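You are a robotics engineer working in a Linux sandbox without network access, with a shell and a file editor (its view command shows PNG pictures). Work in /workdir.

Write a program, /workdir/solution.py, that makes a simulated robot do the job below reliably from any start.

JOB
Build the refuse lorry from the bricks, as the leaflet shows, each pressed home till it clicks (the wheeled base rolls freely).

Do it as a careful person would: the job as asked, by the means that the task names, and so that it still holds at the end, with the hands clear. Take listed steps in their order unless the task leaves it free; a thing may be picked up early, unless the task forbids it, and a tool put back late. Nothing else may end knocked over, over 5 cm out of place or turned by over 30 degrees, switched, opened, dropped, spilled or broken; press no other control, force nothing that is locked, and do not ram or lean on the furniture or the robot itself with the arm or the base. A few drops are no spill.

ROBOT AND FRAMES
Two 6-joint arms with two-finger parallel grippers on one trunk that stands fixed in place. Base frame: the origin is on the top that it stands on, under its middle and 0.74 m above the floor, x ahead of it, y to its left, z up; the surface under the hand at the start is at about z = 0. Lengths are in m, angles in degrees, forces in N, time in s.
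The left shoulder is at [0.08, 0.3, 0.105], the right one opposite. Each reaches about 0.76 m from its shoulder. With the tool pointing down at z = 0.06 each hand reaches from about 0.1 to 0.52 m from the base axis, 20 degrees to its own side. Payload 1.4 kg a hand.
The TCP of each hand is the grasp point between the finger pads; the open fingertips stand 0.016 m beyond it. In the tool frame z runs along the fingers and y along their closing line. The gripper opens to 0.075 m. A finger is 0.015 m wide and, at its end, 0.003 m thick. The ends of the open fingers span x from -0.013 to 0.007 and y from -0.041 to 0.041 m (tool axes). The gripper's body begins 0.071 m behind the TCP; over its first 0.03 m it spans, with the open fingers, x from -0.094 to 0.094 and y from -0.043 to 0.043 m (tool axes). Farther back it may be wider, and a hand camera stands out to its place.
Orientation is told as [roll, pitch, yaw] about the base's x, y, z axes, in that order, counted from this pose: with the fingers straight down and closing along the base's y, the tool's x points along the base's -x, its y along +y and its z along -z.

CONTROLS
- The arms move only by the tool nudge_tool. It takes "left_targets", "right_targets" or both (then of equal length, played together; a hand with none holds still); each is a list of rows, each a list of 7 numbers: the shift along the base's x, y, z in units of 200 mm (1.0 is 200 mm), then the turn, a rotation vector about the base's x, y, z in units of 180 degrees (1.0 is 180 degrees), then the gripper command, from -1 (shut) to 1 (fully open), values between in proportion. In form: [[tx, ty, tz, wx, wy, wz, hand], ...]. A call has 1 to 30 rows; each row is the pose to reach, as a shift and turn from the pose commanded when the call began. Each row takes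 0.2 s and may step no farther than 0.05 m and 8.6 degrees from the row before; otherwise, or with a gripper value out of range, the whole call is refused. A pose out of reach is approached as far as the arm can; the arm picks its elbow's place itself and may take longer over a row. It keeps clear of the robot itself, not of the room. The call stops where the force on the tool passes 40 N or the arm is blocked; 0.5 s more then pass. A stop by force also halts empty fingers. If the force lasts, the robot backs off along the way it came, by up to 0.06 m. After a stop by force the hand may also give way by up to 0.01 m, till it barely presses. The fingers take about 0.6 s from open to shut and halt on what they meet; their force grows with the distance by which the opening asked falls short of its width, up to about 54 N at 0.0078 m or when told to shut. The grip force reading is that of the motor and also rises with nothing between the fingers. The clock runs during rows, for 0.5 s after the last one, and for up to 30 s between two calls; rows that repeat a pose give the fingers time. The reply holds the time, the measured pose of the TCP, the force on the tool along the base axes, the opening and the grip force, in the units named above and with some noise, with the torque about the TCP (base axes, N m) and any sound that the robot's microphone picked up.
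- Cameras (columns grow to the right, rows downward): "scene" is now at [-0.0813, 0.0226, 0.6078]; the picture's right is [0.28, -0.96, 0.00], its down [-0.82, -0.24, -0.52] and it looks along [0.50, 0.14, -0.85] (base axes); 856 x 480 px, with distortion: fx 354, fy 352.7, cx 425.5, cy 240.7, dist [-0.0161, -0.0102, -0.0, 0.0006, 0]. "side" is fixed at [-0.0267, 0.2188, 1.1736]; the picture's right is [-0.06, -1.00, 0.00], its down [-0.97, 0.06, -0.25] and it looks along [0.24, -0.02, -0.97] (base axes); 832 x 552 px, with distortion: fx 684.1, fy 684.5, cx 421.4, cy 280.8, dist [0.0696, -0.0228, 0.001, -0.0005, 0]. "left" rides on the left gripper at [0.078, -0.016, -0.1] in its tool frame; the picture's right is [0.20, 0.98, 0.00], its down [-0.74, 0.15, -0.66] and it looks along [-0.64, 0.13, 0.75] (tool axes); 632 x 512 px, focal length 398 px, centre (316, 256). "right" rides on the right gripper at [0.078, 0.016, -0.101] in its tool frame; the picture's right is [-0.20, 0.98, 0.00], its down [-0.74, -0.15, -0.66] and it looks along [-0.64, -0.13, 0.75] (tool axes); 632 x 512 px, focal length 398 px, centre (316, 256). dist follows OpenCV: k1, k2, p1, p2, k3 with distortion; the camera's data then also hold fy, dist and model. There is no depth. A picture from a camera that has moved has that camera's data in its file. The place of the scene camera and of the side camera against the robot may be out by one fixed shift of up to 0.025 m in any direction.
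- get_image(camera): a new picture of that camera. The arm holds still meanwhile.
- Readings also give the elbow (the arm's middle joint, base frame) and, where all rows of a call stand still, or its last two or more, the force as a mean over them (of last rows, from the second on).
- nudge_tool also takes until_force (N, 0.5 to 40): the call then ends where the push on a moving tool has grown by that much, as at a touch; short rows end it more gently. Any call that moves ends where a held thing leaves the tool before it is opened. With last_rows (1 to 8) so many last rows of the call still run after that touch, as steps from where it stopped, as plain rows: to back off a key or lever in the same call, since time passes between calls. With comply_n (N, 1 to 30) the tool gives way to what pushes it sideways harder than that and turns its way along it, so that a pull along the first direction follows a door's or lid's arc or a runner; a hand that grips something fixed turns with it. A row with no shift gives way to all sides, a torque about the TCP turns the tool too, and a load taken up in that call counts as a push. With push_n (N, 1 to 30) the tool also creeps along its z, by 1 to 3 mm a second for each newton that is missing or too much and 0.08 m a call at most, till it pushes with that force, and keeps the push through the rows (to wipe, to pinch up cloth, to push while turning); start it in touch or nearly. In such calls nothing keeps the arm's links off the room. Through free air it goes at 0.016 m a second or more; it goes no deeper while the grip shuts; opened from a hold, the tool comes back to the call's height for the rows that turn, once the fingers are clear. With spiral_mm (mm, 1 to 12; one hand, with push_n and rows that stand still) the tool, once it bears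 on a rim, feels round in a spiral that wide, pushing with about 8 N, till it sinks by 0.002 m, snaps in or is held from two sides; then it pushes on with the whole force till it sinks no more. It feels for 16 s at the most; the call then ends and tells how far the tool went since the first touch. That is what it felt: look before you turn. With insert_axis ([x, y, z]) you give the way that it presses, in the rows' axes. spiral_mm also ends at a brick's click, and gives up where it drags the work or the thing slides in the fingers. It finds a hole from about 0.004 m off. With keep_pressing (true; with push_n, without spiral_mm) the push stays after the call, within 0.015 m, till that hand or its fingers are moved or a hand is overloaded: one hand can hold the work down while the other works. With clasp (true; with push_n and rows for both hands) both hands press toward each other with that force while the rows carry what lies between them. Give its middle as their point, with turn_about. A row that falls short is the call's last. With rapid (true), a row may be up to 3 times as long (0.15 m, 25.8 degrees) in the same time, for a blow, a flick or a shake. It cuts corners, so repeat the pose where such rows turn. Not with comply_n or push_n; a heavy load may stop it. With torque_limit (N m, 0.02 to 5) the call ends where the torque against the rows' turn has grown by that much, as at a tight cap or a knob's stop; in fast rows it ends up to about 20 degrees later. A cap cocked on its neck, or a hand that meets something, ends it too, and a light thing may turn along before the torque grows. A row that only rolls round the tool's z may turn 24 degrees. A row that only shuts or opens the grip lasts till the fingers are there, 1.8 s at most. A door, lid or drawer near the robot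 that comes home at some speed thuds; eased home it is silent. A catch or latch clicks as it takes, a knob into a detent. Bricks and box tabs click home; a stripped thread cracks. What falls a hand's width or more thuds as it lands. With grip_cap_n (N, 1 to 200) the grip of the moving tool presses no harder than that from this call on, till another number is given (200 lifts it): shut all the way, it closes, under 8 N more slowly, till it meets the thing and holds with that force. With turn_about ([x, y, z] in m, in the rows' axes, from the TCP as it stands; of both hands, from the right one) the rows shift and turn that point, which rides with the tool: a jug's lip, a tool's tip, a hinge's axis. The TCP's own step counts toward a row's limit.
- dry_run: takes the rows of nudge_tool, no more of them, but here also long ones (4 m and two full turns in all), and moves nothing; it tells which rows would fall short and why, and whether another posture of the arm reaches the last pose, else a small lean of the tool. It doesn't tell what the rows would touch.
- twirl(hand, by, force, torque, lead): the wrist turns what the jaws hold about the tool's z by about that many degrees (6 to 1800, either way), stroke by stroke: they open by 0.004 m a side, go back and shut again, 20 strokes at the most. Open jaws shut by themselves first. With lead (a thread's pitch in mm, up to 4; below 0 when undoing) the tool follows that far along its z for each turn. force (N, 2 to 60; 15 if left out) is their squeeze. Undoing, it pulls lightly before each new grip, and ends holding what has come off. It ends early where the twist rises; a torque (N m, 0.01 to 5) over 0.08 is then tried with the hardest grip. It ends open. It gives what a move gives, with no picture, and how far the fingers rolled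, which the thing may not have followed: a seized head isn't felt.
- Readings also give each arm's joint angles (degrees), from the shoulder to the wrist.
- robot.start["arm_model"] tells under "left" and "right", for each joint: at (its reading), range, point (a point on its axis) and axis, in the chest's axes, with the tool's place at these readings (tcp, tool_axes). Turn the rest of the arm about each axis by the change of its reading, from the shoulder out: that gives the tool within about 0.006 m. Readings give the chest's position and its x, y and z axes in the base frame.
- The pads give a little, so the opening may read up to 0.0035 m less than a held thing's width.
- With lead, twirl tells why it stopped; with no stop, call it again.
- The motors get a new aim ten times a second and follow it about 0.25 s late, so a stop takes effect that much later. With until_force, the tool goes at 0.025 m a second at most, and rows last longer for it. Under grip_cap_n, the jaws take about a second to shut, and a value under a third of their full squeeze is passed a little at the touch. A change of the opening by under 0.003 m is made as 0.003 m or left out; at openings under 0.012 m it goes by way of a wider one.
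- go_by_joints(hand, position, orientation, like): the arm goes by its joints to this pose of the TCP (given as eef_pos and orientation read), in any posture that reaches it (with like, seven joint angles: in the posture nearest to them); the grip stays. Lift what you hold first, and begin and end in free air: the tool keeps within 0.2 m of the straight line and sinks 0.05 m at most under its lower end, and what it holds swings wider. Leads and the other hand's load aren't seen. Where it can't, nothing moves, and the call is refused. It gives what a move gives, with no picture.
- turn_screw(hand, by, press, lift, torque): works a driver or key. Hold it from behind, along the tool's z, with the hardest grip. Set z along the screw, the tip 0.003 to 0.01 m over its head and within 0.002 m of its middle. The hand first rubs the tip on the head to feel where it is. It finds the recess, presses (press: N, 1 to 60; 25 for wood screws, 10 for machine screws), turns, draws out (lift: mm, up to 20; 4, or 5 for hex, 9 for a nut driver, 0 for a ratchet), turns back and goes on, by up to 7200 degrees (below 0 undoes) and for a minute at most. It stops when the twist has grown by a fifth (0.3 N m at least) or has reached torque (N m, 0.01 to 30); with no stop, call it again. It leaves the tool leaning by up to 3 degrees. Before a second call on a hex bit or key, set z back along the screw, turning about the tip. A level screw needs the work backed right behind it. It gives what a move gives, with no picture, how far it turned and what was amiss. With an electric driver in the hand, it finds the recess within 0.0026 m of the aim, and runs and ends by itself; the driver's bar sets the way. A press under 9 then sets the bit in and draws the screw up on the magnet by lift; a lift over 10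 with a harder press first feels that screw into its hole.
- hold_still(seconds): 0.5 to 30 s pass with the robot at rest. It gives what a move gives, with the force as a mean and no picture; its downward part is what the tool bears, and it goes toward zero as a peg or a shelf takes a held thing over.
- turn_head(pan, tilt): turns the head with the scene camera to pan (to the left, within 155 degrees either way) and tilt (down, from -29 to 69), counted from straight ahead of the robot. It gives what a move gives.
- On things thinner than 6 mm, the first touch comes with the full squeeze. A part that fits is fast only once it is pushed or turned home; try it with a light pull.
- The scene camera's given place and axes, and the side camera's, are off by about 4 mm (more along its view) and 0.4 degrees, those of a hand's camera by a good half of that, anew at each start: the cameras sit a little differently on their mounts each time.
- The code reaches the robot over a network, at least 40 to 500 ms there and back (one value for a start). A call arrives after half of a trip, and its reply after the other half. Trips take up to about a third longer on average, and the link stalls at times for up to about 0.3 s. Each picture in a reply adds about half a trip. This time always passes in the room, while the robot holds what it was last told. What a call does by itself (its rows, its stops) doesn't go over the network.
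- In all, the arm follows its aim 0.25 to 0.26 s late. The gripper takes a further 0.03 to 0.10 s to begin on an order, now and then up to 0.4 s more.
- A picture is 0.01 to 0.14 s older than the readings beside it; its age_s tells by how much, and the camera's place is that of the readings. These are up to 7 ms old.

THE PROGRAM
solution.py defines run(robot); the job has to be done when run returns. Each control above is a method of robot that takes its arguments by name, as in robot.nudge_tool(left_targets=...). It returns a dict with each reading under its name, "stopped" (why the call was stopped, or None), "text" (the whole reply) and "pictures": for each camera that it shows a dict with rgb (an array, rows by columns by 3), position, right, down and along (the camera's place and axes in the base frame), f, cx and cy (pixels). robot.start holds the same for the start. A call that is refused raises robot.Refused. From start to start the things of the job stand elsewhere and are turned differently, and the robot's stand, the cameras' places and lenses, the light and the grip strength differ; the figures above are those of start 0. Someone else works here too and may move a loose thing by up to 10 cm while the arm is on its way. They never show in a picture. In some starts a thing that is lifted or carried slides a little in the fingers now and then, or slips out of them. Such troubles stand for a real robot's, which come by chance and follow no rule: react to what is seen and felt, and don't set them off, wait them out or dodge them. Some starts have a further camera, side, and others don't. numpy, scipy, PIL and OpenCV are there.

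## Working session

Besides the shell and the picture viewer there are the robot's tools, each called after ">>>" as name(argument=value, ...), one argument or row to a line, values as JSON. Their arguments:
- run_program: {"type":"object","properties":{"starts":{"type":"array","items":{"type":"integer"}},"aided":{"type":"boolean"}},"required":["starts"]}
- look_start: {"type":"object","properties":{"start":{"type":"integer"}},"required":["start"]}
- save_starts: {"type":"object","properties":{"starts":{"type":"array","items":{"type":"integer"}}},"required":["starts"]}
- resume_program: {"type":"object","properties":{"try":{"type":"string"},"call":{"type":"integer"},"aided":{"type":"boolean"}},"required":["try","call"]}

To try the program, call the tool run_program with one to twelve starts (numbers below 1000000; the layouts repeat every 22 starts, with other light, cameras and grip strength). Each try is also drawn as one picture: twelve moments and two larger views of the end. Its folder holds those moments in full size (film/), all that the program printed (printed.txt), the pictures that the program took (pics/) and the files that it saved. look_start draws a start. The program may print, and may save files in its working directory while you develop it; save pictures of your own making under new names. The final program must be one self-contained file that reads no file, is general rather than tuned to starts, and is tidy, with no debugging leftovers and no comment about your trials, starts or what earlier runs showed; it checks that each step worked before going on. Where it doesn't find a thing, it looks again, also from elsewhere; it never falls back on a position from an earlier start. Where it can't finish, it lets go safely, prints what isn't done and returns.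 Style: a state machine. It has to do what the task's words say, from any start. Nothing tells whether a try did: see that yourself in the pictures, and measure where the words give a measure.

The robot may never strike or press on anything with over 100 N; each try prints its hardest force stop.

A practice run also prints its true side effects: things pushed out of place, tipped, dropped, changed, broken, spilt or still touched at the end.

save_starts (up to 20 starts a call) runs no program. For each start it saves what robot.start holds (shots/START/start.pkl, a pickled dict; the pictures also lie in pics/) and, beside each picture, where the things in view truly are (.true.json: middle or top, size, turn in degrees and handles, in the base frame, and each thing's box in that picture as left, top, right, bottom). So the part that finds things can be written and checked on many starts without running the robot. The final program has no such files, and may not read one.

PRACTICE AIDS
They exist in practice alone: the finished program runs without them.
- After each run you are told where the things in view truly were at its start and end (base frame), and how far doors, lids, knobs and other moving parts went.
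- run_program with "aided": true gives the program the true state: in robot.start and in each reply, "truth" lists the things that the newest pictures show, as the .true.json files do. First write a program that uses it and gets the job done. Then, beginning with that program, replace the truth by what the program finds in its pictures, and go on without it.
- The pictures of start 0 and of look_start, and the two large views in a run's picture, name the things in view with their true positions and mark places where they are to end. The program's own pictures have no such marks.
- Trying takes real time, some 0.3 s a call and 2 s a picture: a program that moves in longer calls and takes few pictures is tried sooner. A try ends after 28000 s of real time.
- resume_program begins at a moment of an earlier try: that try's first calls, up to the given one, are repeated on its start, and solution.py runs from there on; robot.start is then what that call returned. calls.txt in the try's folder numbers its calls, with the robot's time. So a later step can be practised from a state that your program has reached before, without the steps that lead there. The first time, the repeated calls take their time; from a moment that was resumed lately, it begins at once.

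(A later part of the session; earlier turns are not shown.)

View /workdir/dev/t.png

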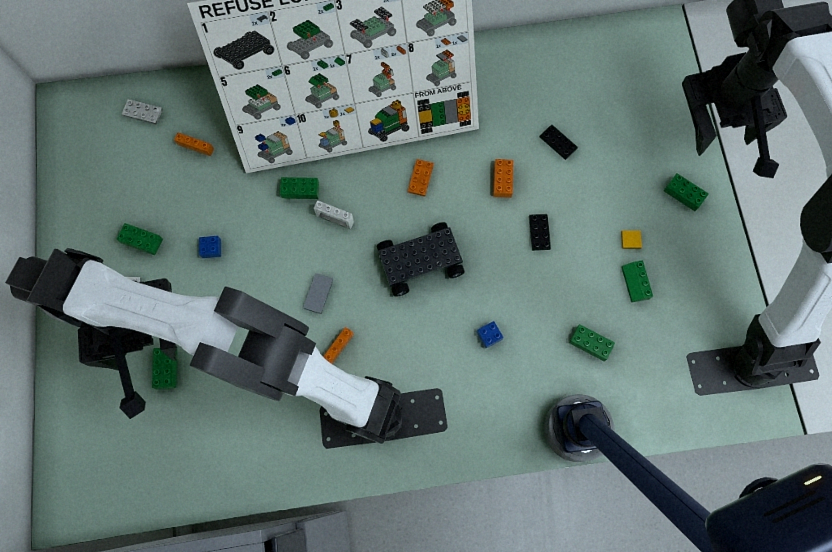

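```bash
cd /workdir; python3 - <<'E'
import cv2,numpy as np
ims=[cv2.imread(f'/workdir/shots/{s}/pics/000_side.png') for s in (10,12,15,18,19,14)]
m=np.vstack([np.hstack(ims[i:i+2]) for i in (0,2,4)])
cv2.imwrite('/workdir/dev/t.png',cv2.resize(m,None,fx=0.85,fy=0.85,interpolation=cv2.INTER_AREA))
E
```

```text
(no output)
```

View /workdir/dev/t.png

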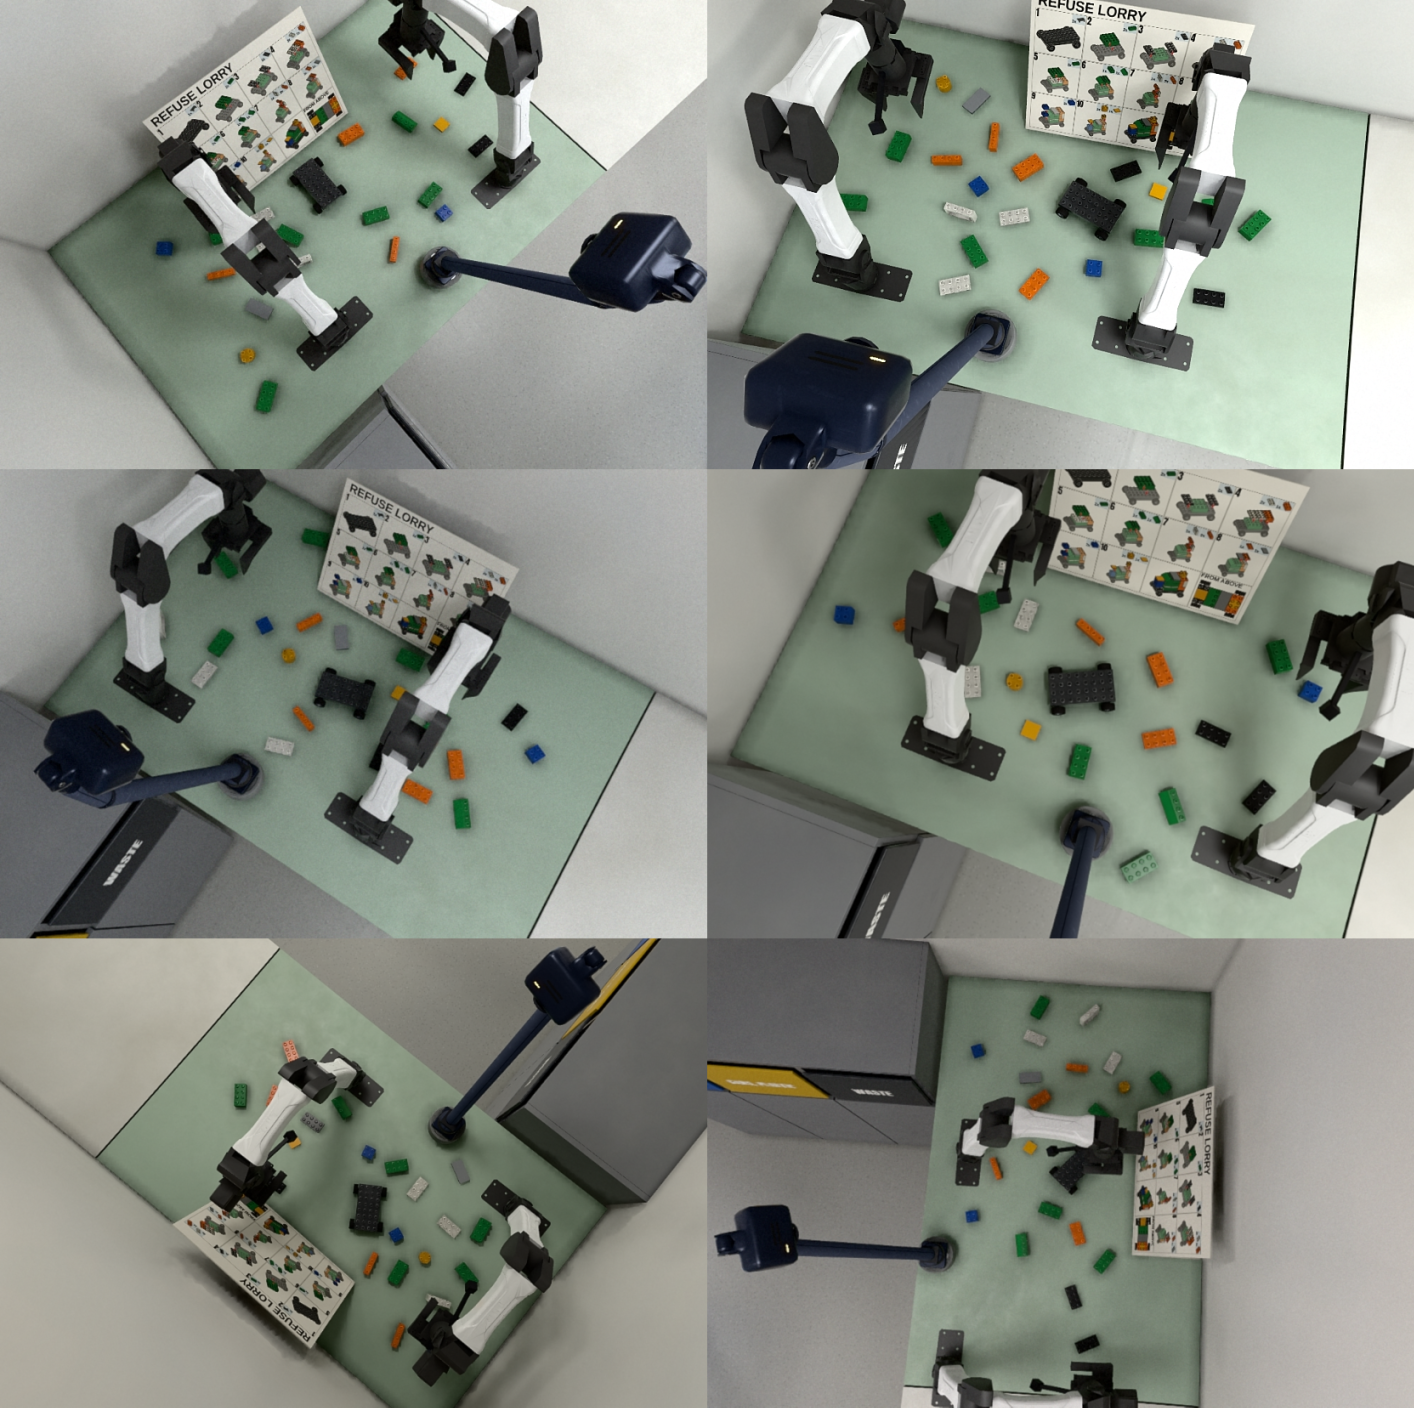

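```bash
cd /workdir; cat > solution.py <<'E'
import numpy as np, cv2, time, pickle
from scipy.spatial.transform import Rotation as Rot
def run(robot):
    t0=time.time()
    print([m for m in dir(robot) if not m.startswith('_')])
    print('truth' in robot.start, len(robot.start.get('truth',[])))
    if 'truth' in robot.start: print(str(robot.start['truth'])[:600])
    r=robot.nudge_tool(left_targets=[[0,0,0.2*i,0,0,0,1] for i in range(1,4)])
    print(r['text'], list(r['pictures'].keys()), time.time()-t0)
    print(r.keys())
    k=0
    for (x,y,z,p) in [(0.40,0.28,0.22,-35),(0.45,0.40,0.22,-35),(0.45,0.30,0.22,-35),(0.45,0.20,0.22,-35),(0.45,0.12,0.22,-35),(0.45,0.12,0.14,-35),(0.45,0.22,0.14,-35),(0.45,0.32,0.14,-35),(0.45,0.42,0.14,-35)]:
        try:
            r=robot.go_by_joints(hand='left',position=[x,y,z],orientation=[0,p,0])
        except robot.Refused as e:
            print('refused',e); continue
        print(r['text'] if k==0 else (r['t'],r['left_eef_pos'],r['left_orientation']), list(r['pictures'].keys()), time.time()-t0)
        r=robot.get_image(camera='left')
        if k==0: print(r['text'], r.keys())
        print(time.time()-t0)
        k+=1
    r=robot.dry_run(left_targets=[[0,0,0.1,0,0,0,1],[2,0,0,0,0,0,1]])
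    print(r)
E
```

```text
(no output)
```

>>> run_program(
  starts=[1],
  aided=true,
)

```text
start 1: the program ran to its end; ended at 16 s after 20 calls; force stops 0; side effects: none; picture: runs/003_start1/film.png
truly, at the start (base frame, m): dark grey wheeled base middle [0.312, 0.204, 0.018], turned -79.0 degrees; green two-by-four brick middle [0.472, 0.394, 0.012], turned 81.0 degrees; green two-by-four brick middle [0.368, -0.266, 0.012], turned -136.0 degrees; black two-by-four building plate middle [0.497, -0.07, 0.005], turned 36.0 degrees; black two-by-four building plate middle [0.334, -0.006, 0.005], turned 175.0 degrees; orange two-by-four brick middle [0.439, 0.04, 0.012], turned -11.0 degrees; white two-by-four building plate middle [0.66, 0.659, 0.005], turned 67.0 degrees; white two-by-four building plate middle [0.321, 0.693, 0.005], turned 170.0 degrees; green two-by-four brick middle [0.416, 0.67, 0.012], turned 62.0 degrees; green two-by-four brick middle [0.189, 0.637, 0.012], turned -4.0 degrees; green two-by-four sloped brick middle [0.223, -0.148, 0.012], turned 93.0 degrees; green two-by-four brick middle [0.131, -0.052, 0.012], turned -127.0 degrees; orange one-by-four brick middle [0.184, 0.358, 0.012], turned -43.0 degrees; orange one-by-four brick middle [0.58, 0.57, 0.012], turned -118.0 degrees; white one-by-four window frame middle [0.409, 0.34, 0.021], turned -120.0 degrees; grey two-by-four building tile middle [0.28, 0.382, 0.003], turned 155.0 degrees
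truly, at the end (base frame, m): dark grey wheeled base middle [0.312, 0.204, 0.018], turned -79.0 degrees; green two-by-four brick middle [0.472, 0.394, 0.012], turned 81.0 degrees; green two-by-four brick middle [0.368, -0.266, 0.012], turned -136.0 degrees; black two-by-four building plate middle [0.497, -0.07, 0.005], turned 36.0 degrees; black two-by-four building plate middle [0.334, -0.006, 0.005], turned 175.0 degrees; orange two-by-four brick middle [0.439, 0.04, 0.012], turned -11.0 degrees; white two-by-four building plate middle [0.66, 0.659, 0.005], turned 67.0 degrees; white two-by-four building plate middle [0.321, 0.693, 0.005], turned 170.0 degrees; green two-by-four brick middle [0.416, 0.67, 0.012], turned 62.0 degrees; green two-by-four brick middle [0.189, 0.637, 0.012], turned -4.0 degrees; green two-by-four sloped brick middle [0.223, -0.148, 0.012], turned 93.0 degrees; green two-by-four brick middle [0.131, -0.052, 0.012], turned -127.0 degrees; orange one-by-four brick middle [0.184, 0.358, 0.012], turned -43.0 degrees; orange one-by-four brick middle [0.58, 0.57, 0.012], turned -118.0 degrees; white one-by-four window frame middle [0.409, 0.34, 0.021], turned -120.0 degrees; grey two-by-four building tile middle [0.28, 0.382, 0.003], turned 155.0 degrees
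 'centre': [0.312, 0.204, 0.018], 'size': [0.128, 0.09, 0.036], 'yaw': -79.0, 'tilt': 0, 'foot_top_z': [0.0, 0.036]}, {'name': 'green two-by-four brick', 'centre': [0.472, 0.394, 0.012], 'size': [0.064, 0.032, 0.023], 'yaw': 81.0, 'tilt': 0, 'foot_top_z': [0.0, 0.023]}, {'name': 'green two-by-four brick', 'centre': [0.368, -0.266, 0.012], 'size': [0.064, 0.032, 0.023], 'yaw': -136.0, 'tilt': 0, 'foot_top_z': [0.0, 0.023]}, {'name': 'black two-by-four building plate', 'centre': [0.497, -0.07, 0.005], 'size': [0.064, 0.032, 0.011], 'yaw': 36.0, 'tilt': 0, 'foot_top_z': [0.0, 0.011]}, {'name': 'black two-by-four building plate', 'centre': [0.334, -0.006, 0.005], 'size': [0.064, 0.032, 0.011], 'yaw': 175.0, 'tilt': 0, 'foot_top_z': [0.0, 0.011]}, {'name': 'orange two-by-four brick', 'centre': [0.439, 0.04, 0.012], 'size': [0.064, 0.032, 0.023], 'yaw': -11.0, 'tilt': 0, 'foot_top_z': [0.0, 0.023]}, {'name': 'white two-by-four building plate', 'centre': [0.66, 0.659, 0.005], 'size': [0.064, 0.032, 0.011], 'yaw': 67.0, 'tilt': 0, 'foot_top_z': [0.0, 0.011]}, {'name': 'white two-by-four building plate', 'centre': [0.321, 0.693, 0.005], 'size': [0.064, 0.032, 0.011], 'yaw': 170.0, 'tilt': 0, 'foot_top_z': [0.0, 0.011]}, {'name': 'green two-by-four brick', 'centre': [0.416, 0.67, 0.012], 'size': [0.064, 0.032, 0.023], 'yaw': 62.0, 'tilt': 0, 'foot_top_z': [0.0, 0.023]}, {'name': 'green two-by-four brick', 'centre': [0.189, 0.637, 0.012], 'size': [0.064, 0.032, 0.023], 'yaw': -4.0, 'tilt': 0, 'foot_top_z': [0.0, 0.023]}, {'name': 'green two-by-four sloped brick', 'centre': [0.223, -0.148, 0.012], 'size': [0.032, 0.064, 0.023], 'yaw': 93.0, 'tilt': 0, 'foot_top_z': [0.0, 0.023]}, {'name': 'green two-by-four brick', 'centre': [0.131, -0.052, 0.012], 'size': [0.064, 0.032, 0.023], 'yaw':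 -127.0, 'tilt': 0, 'foot_top_z': [0.0, 0.023]}, {'name': 'orange one-by-four brick', 'centre': [0.184, 0.358, 0.012], 'size': [0.064, 0.016, 0.023], 'yaw': -43.0, 'tilt': 0, 'foot_top_z': [0.0, 0.023]}, {'name': 'orange one-by-four brick', 'centre': [0.58, 0.57, 0.012], 'size': [0.064, 0.016, 0.023], 'yaw': -118.0, 'tilt': 0, 'foot_top_z': [0.0, 0.023]}, {'name': 'white one-by-four window frame', 'centre': [0.409, 0.34, 0.021], 'size': [0.064, 0.016, 0.043], 'yaw': -120.0, 'tilt': 0, 'foot_top_z': [0.0, 0.043]}, {'name': 'grey two-by-four building tile', 'centre': [0.28, 0.382, 0.003], 'size': [0.064, 0.032, 0.006], 'yaw': 155.0, 'tilt': 0, 'foot_top_z': [0.0, 0.006]}], 'pictures': {}}
```

```bash
cd /workdir; ls runs/003_start1 runs/003_start1/pics; cut -c1-700 runs/003_start1/printed.txt | head -90; cat runs/003_start1/calls.txt | cut -c1-200
```

```text
runs/003_start1:
calls.txt
film
film.png
pics
printed.txt
solution.py

runs/003_start1/pics:
000_left.json
000_left.png
000_right.json
000_right.png
000_scene.json
000_scene.png
000_side.json
000_side.png
003_left.json
003_left.png
005_left.json
005_left.png
008_left.json
008_left.png
010_left.json
010_left.png
012_left.json
012_left.png
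014_left.json
014_left.png
017_left.json
017_left.png
019_left.json
019_left.png
021_left.json
021_left.png
['Refused', 'start']
True 16
[{'name': 'dark grey wheeled base', 'centre': [0.312, 0.204, 0.018], 'size': [0.128, 0.09, 0.036], 'yaw': -79.0, 'tilt': 0, 'foot_top_z': [0.0, 0.036]}, {'name': 'green two-by-four brick', 'centre': [0.472, 0.394, 0.012], 'size': [0.064, 0.032, 0.023], 'yaw': 81.0, 'tilt': 0, 'foot_top_z': [0.0, 0.023]}, {'name': 'green two-by-four brick', 'centre': [0.368, -0.266, 0.012], 'size': [0.064, 0.032, 0.023], 'yaw': -136.0, 'tilt': 0, 'foot_top_z': [0.0, 0.023]}, {'name': 'black two-by-four building plate', 'centre': [0.497, -0.07, 0.005], 'size': [0.064, 0.032, 0.011], 'yaw': 36.0, 'tilt': 0, 'foot
t: 1.1
left_eef_pos: [0.1874, 0.6313, 0.1614]
left_orientation: [1.5, -0.3, 1.0]
left_contact_force: [-1.3, -2.2, -0.1]
left_moment: [0.02, 0.01, 0.0]
left_finger_gap: 0.075
left_finger_force: 0.1
left_joint angles: [-62.5, 22.5, 0.0, 69.1, 86.9, 90.5, -61.5]
left_elbow: [0.1159, 0.4071, 0.3489]
left hand out of reach, approached as far as the arm can: row 2 (row 2: joint 4 at its end (1 is at the shoulder); short by 0.036 m and 0.0 degrees)
right_eef_pos: [0.3981, -0.2945, 0.1256]
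right_orientation: [0.6, 0.9, -0.1]
right_contact_force: [0.2, -0.4, 0.2]
right_moment: [0.0, 0.0, -0.03]
right_finger_gap: 0.075
right_finger_force: 0.0
right_joint angles: [0.6, 25.7, 0.0, 73.0, 82.2, 89.4, 0.7]
right_elbow: [0.1951, -0.2989, 0.3431]
left joints allow a turn about the tool's z of: [50.0, -10.0]
chest position: [0.0001, 0.0001, 0.1049]
chest axes: [[1.0, 0.0, 0.0], [0.0, 1.0, 0.0], [0.0, 0.0, 1.0]]
head pan, tilt: [16.0, 60.6] [] 0.39914512634277344
dict_keys(['stopped', 'text', 't', 'left_eef_pos', 'left_orientation', 'left_contact_force', 'left_moment', 'left_finger_gap', 'left_finger_force', 'left_joint angles', 'left_elbow', 'left hand out of reach, approached as far as the arm can', 'right_eef_pos', 'right_orientation', 'right_contact_force', 'right_moment', 'right_finger_gap', 'right_finger_force', 'right_joint angles', 'right_elbow', "left joints allow a turn about the tool's z of", 'chest position', 'chest axes', 'head pan, tilt', 'truth', 'pictures'])
t: 2.8
left_eef_pos: [0.3976, 0.2797, 0.2191]
left_orientation: [0.7, -33.6, -2.9]
left_contact_force: [1.4, 0.7, 1.3]
left_moment: [-0.03, 0.01, 0.0]
left_finger_gap: 0.075
left_finger_force: 0.1
left_joint angles: [4.0, -4.1, 0.0, 90.5, 59.9, 91.3, 0.9]
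left_elbow: [0.061, 0.2998, 0.3679]
right_eef_pos: [0.398, -0.2947, 0.1256]
right_orientation: [0.6, 0.9, -0.1]
right_contact_force: [-0.8, -0.5, 0.3]
right_moment: [-0.01, 0.02, -0.01]
right_finger_gap: 0.075
right_finger_force: 0.0
right_joint angles: [0.5, 25.7, 0.0, 73.0, 82.2, 89.4, 0.7]
right_elbow: [0.1951, -0.2989, 0.3431]
chest position: [0.0001, 0.0001, 0.1049]
chest axes: [[1.0, 0.0, 0.0], [0.0, 1.0, 0.0], [0.0, 0.0, 1.0]]
head pan, tilt: [16.0, 60.6] [] 1.000244379043579
taken dict_keys(['stopped', 'text', 'taken', 'truth', 'pictures'])
1.5897316932678223
(4.3, [0.4473, 0.4056, 0.2165], [0.6, -34.5, 2.5]) [] 2.0648117065429688
2.551699638366699
(5.9, [0.4516, 0.2948, 0.217], [-0.7, -34.1, -2.4]) [] 3.0049569606781006
3.6991419792175293
(7.4, [0.4467, 0.1947, 0.2207], [-0.8, -35.3, -2.5]) [] 4.160720348358154
4.600365161895752
(8.9, [0.4486, 0.1133, 0.2201], [-1.1, -35.3, -2.0]) [] 5.02702784538269
5.469442129135132
(10.5, [0.4409, 0.1212, 0.1251], [2.2, -30.9, -2.2]) [] 5.935503959655762
6.386904239654541
(12.0, [0.4508, 0.226, 0.1387], [0.9, -34.1, 2.1]) [] 6.831804037094116
7.538861513137817
(13.5, [0.4505, 0.3254, 0.1365], [0.6, -33.8, 2.3]) [] 7.970543384552002
8.40039873123169
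(15.1, [0.4481, 0.4255, 0.1405], [0.9, -35.3, 2.1]) [] 8.857987880706787
9.332188367843628
{'stopped': None, 'text': "left hand would fall short: row 2 (row 2: the arm can't take that pose from this posture; short by 0.243 m and 0.0 degrees; no clear posture reaches the last pose from here)", 'left hand would fall short': "row 2 (row 2: the arm can't take that pose from this posture; short by 0.243 m and 0.0 degrees; no clear posture reaches the last pose from here)", 'truth': [{'name': 'dark grey wheeled base', 'centre': [0.312, 0.204, 0.018], 'size': [0.128, 0.09, 0.036], 'yaw': -79.0, 'tilt': 0, 'foot_top_z': [0.0, 0.036]}, {'name': 'green two-by-four brick', 'centre': [0.472, 0.394, 0.012], 'size': [0.064, 0.032, 0.023], 'yaw': 81.0, 'tilt': 0, 'foot_top_z': [0.0, 0.023]}, {'n
1 1.1 s nudge_tool
2 2.8 s go_by_joints
3 3.0 s get_image
4 4.3 s go_by_joints
5 4.6 s get_image
6 5.9 s go_by_joints
7 6.2 s get_image
8 7.4 s go_by_joints
9 7.7 s get_image
10 8.9 s go_by_joints
11 9.1 s get_image
12 10.5 s go_by_joints
13 10.7 s get_image
14 12.0 s go_by_joints
15 12.2 s get_image
16 13.5 s go_by_joints
17 13.8 s get_image
18 15.1 s go_by_joints
19 15.3 s get_image
20 15.7 s dry_run
```

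```bash
cd /workdir; python3 - <<'E'
import cv2,numpy as np
ims=[cv2.imread(f'/workdir/runs/003_start1/pics/{s:03d}_left.png')[::-1,::-1] for s in (3,5,8,10,12,14,17,19,21)]
m=np.vstack([np.hstack(ims[i:i+3]) for i in (0,3,6)])
cv2.imwrite('/workdir/dev/t.png',cv2.resize(m,None,fx=0.7,fy=0.7,interpolation=cv2.INTER_AREA))
E
```

```text
(no output)
```

View /workdir/dev/t.png

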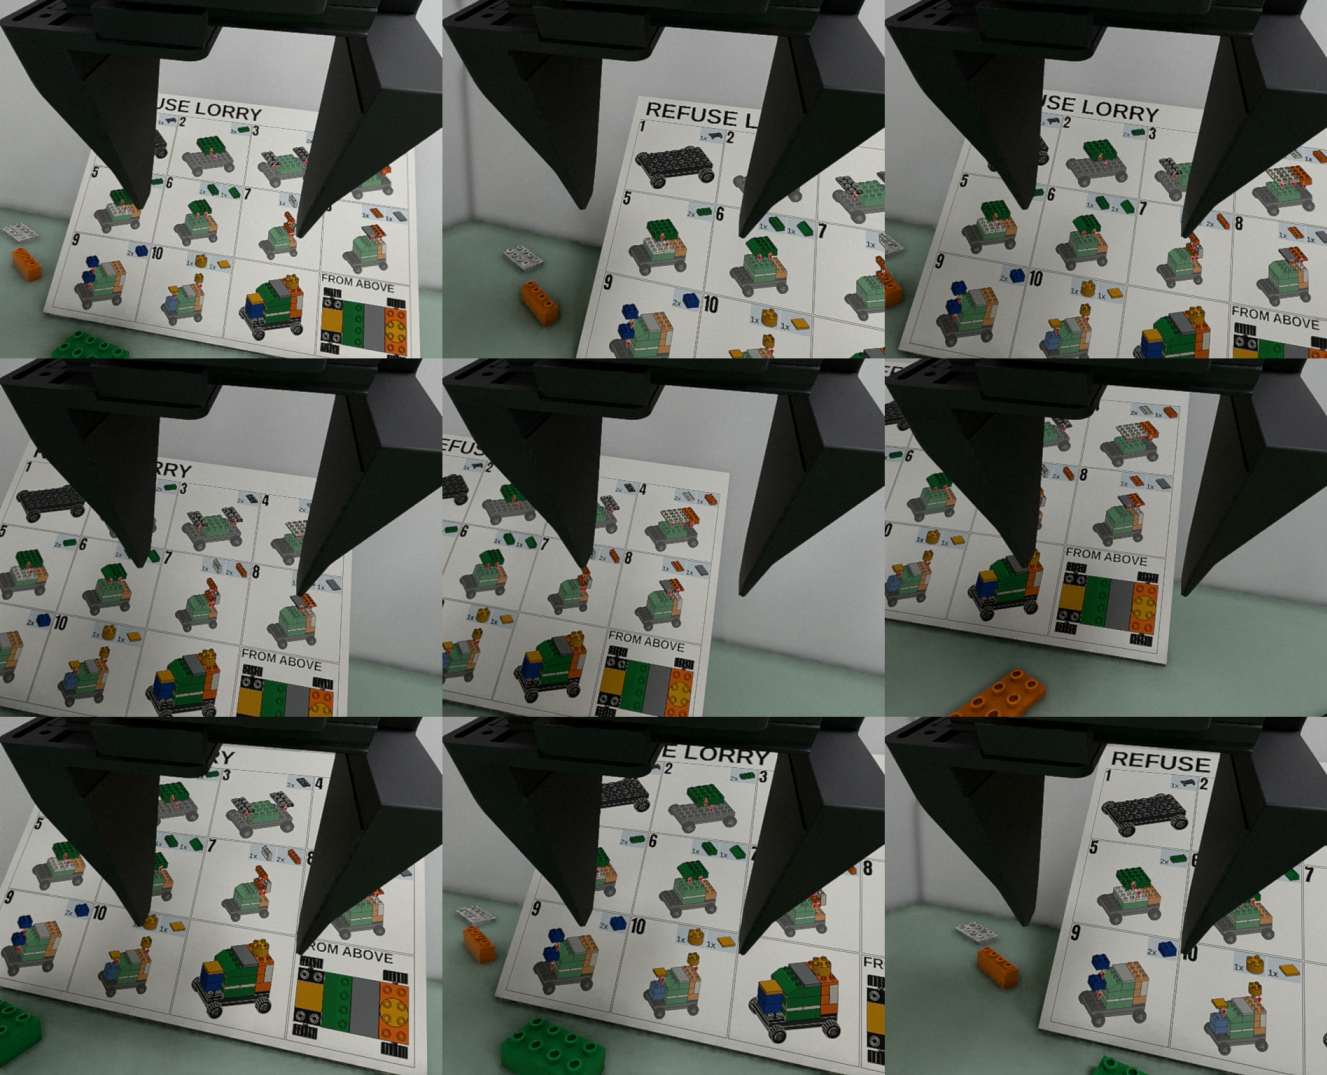

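```bash
cd /workdir; cat > dev/util.py <<'E'
import numpy as np, cv2, json, pickle
def cam(path):
    j=json.load(open(path.replace('.png','.json')))
    for k in ('position','right','down','along'): j[k]=np.array(j[k])
    j['rgb']=cv2.imread(path)[:,:,::-1].copy()
    return j
def ray(c,u,v):
    K=np.array([[c['f'],0,c['cx']],[0,c.get('fy',c['f']),c['cy']],[0,0,1]])
    p=cv2.undistortPoints(np.array([[[u,v]]],float),K,np.array(c.get('dist',[0]*5),float))[0,0]
    d=c['right']*p[0]+c['down']*p[1]+c['along']; return d/np.linalg.norm(d)
def onz(c,u,v,z=0):
    d=ray(c,u,v); return c['position']+d*(z-c['position'][2])/d[2]
def tri(obs):
    A=np.zeros((3,3));b=np.zeros(3)
    for c,u,v in obs:
        d=ray(c,u,v);M=np.eye(3)-np.outer(d,d);A+=M;b+=M@c['position']
    return np.linalg.solve(A,b)
E
cd dev; python3 - <<'E'
from util import *
c=cam('../shots/1/pics/000_side.png')
print(onz(c,245,173),onz(c,479,129))
a=cam('../runs/003_start1/pics/005_left.png')
print(tri([(c,187,3),(a,631-(639-442)/0.7,511-97/0.7)]))
print(onz(cam('../runs/003_start1/pics/021_left.png'),631-(1039-885)/0.7,511-(1028-717)/0.7))
E
```

```text
[0.50619323 0.48985638 0.        ] [ 5.34586892e-01  7.06972423e-02 -2.22044605e-16]
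[0.6556343  0.48735516 0.26187228]
[0.52139407 0.47977125 0.        ]
```

```bash
cd /workdir; cat > solution.py <<'E'
import numpy as np, cv2, time, pickle
from scipy.spatial.transform import Rotation as Rot
def run(robot):
    r=robot.nudge_tool(left_targets=[[0,0,0.2*i,0,0,0,1] for i in range(1,2)])
    robot.go_by_joints(hand='left',position=[0.40,0.28,0.22],orientation=[0,-35,0])
    BL=np.array([0.517,0.483,0]); ex=np.array([0.06,-1,0]); ex/=np.linalg.norm(ex)
    ez=np.array([0.5,0.03,0.866]); n=np.cross(ex,ez); 
    if n[0]>0: n=-n
    for row in range(3):
        for col in (range(4) if row%2==0 else range(3,-1,-1)):
            c=BL+ex*(0.06+0.1*col)+ez*(0.215-0.083*row)
            p=c+n*0.034+ez*0.030+ex*0.004
            try:
                r=robot.go_by_joints(hand='left',position=list(p),orientation=[0,-35,0])
            except robot.Refused as e:
                print('refused',e); continue
            print(row,col,p,r['stopped'],r['left_eef_pos'],r['left_orientation'])
            r=robot.get_image(camera='left')
E
```

```text
(no output)
```

>>> run_program(
  starts=[1],
)

```text
start 1: the program ran to its end; ended at 15 s after 21 calls; force stops 0; side effects: none; picture: runs/004_start1/film.png
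truly, at the start (base frame, m): dark grey wheeled base middle [0.312, 0.204, 0.018], turned -79.0 degrees; green two-by-four brick middle [0.472, 0.394, 0.012], turned 81.0 degrees; green two-by-four brick middle [0.368, -0.266, 0.012], turned -136.0 degrees; black two-by-four building plate middle [0.497, -0.07, 0.005], turned 36.0 degrees; black two-by-four building plate middle [0.334, -0.006, 0.005], turned 175.0 degrees; orange two-by-four brick middle [0.439, 0.04, 0.012], turned -11.0 degrees; white two-by-four building plate middle [0.66, 0.659, 0.005], turned 67.0 degrees; white two-by-four building plate middle [0.321, 0.693, 0.005], turned 170.0 degrees; green two-by-four brick middle [0.416, 0.67, 0.012], turned 62.0 degrees; green two-by-four brick middle [0.189, 0.637, 0.012], turned -4.0 degrees; green two-by-four sloped brick middle [0.223, -0.148, 0.012], turned 93.0 degrees; green two-by-four brick middle [0.131, -0.052, 0.012], turned -127.0 degrees; orange one-by-four brick middle [0.184, 0.358, 0.012], turned -43.0 degrees; orange one-by-four brick middle [0.58, 0.57, 0.012], turned -118.0 degrees; white one-by-four window frame middle [0.409, 0.34, 0.021], turned -120.0 degrees; grey two-by-four building tile middle [0.28, 0.382, 0.003], turned 155.0 degrees
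truly, at the end (base frame, m): dark grey wheeled base middle [0.312, 0.204, 0.018], turned -79.0 degrees; green two-by-four brick middle [0.472, 0.394, 0.012], turned 81.0 degrees; green two-by-four brick middle [0.368, -0.266, 0.012], turned -136.0 degrees; black two-by-four building plate middle [0.497, -0.07, 0.005], turned 36.0 degrees; black two-by-four building plate middle [0.334, -0.006, 0.005], turned 175.0 degrees; orange two-by-four brick middle [0.439, 0.04, 0.012], turned -11.0 degrees; white two-by-four building plate middle [0.66, 0.659, 0.005], turned 67.0 degrees; white two-by-four building plate middle [0.321, 0.693, 0.005], turned 170.0 degrees; green two-by-four brick middle [0.416, 0.67, 0.012], turned 62.0 degrees; green two-by-four brick middle [0.189, 0.637, 0.012], turned -4.0 degrees; green two-by-four sloped brick middle [0.223, -0.148, 0.012], turned 93.0 degrees; green two-by-four brick middle [0.131, -0.052, 0.012], turned -127.0 degrees; orange one-by-four brick middle [0.184, 0.358, 0.012], turned -43.0 degrees; orange one-by-four brick middle [0.58, 0.57, 0.012], turned -118.0 degrees; white one-by-four window frame middle [0.409, 0.34, 0.021], turned -120.0 degrees; grey two-by-four building tile middle [0.28, 0.382, 0.003], turned 155.0 degrees
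refused it found no way there; nothing moved
refused it found no way there; nothing moved
refused it found no way there; nothing moved
refused it found no way there; nothing moved
refused it found no way there; nothing moved
1 2 [0.58442042 0.22257045 0.15732257] None [0.5796, 0.2224, 0.1506] [-0.1, -33.5, -0.8]
1 1 [0.57843119 0.32239094 0.15732257] None [0.5761, 0.3356, 0.1423] [0.7, -32.5, 3.0]
1 0 [0.57244196 0.42221142 0.15732257] None [0.5709, 0.4354, 0.1685] [1.4, -36.8, 2.6]
2 0 [0.53094196 0.41972142 0.08544457] None [0.5242, 0.4167, 0.0723] [-0.9, -31.4, 1.1]
2 1 [0.53693119 0.31990094 0.08544457] None [0.5375, 0.3086, 0.0779] [-0.9, -33.5, -2.6]
2 2 [0.54292042 0.22008045 0.08544457] None [0.5412, 0.2097, 0.0927] [-1.0, -36.1, -2.5]
2 3 [0.54890965 0.12025997 0.08544457] None [0.547, 0.1084, 0.0916] [-1.5, -36.2, -2.1]
```

```bash
cd /workdir; ls runs/004_start1/pics | grep left.png; python3 - <<'E'
import cv2,numpy as np,glob
fs=sorted(glob.glob('/workdir/runs/004_start1/pics/*_left.png'))[1:]
ims=[cv2.imread(f)[::-1,::-1] for f in fs]
ims.append(ims[0]*0)
m=np.vstack([np.hstack(ims[i:i+4]) for i in (0,4)])
cv2.imwrite('/workdir/dev/t.png',cv2.resize(m,None,fx=0.6,fy=0.6,interpolation=cv2.INTER_AREA))
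E
```

```text
000_left.png
010_left.png
012_left.png
014_left.png
016_left.png
019_left.png
021_left.png
023_left.png
```

View /workdir/dev/t.png

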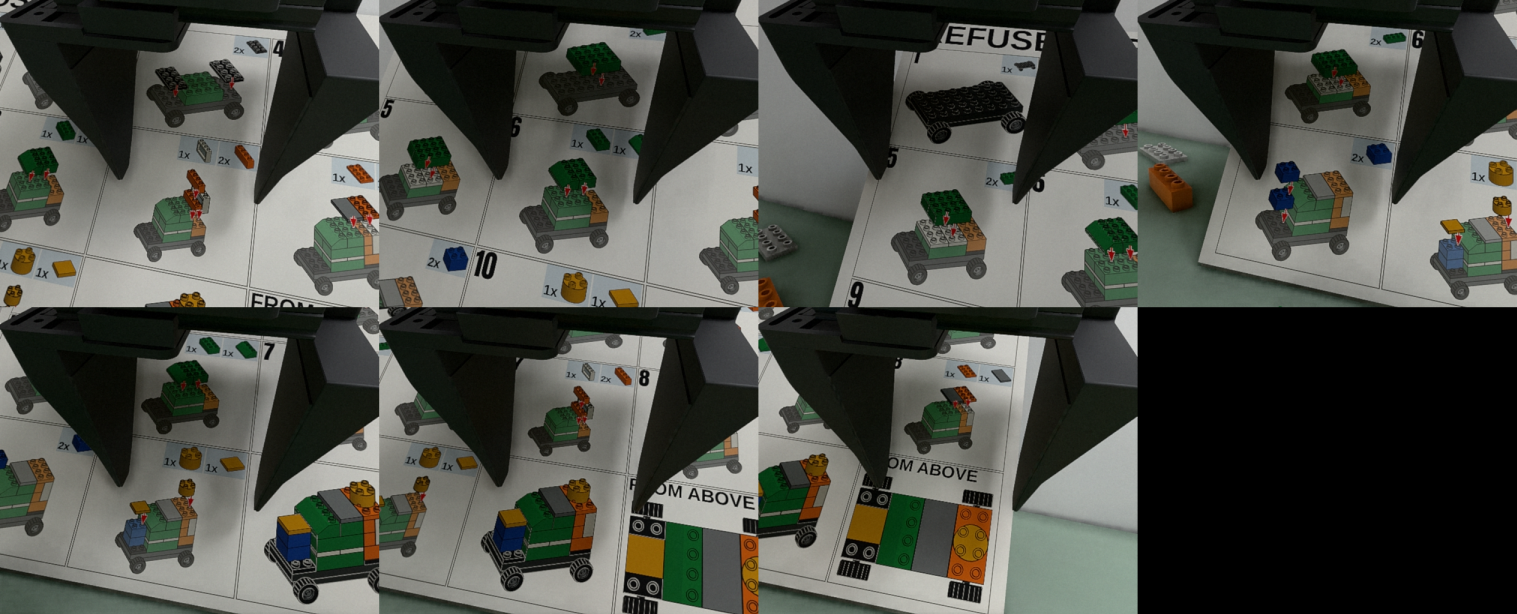

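```bash
cd /workdir; python3 - <<'E'
import cv2,numpy as np,glob
fs=sorted(glob.glob('/workdir/runs/004_start1/pics/*_left.png'))[1:]
ims=[cv2.imread(f)[::-1,::-1] for f in fs]
def crop(i,x,y,w=200,s=3.5):
    x=int(x/0.6);y=int(y/0.6)
    im=cv2.copyMakeBorder(ims[i],200,200,200,200,0)
    c=im[y+200-w//2:y+200+w//2,x+200-w//2:x+200+w//2].astype(np.float32)
    c=np.clip((c/np.percentile(c,95))**0.7*240,0,255).astype(np.uint8)
    return cv2.resize(c,(700,700),interpolation=cv2.INTER_LANCZOS4)
a=[crop(1,590-379,75),crop(0,200,88),crop(2,940-758,237),crop(1,562-379,210)]
cv2.imwrite('/workdir/dev/t.png',np.vstack([np.hstack(a[:2]),np.hstack(a[2:])]))
a=[crop(0,172,215),crop(0,340,240),crop(3,1300-1137,205),crop(5,545-379,535-307,220)]
cv2.imwrite('/workdir/dev/t2.png',np.vstack([np.hstack(a[:2]),np.hstack(a[2:])]))
E
```

```text
(no output)
```

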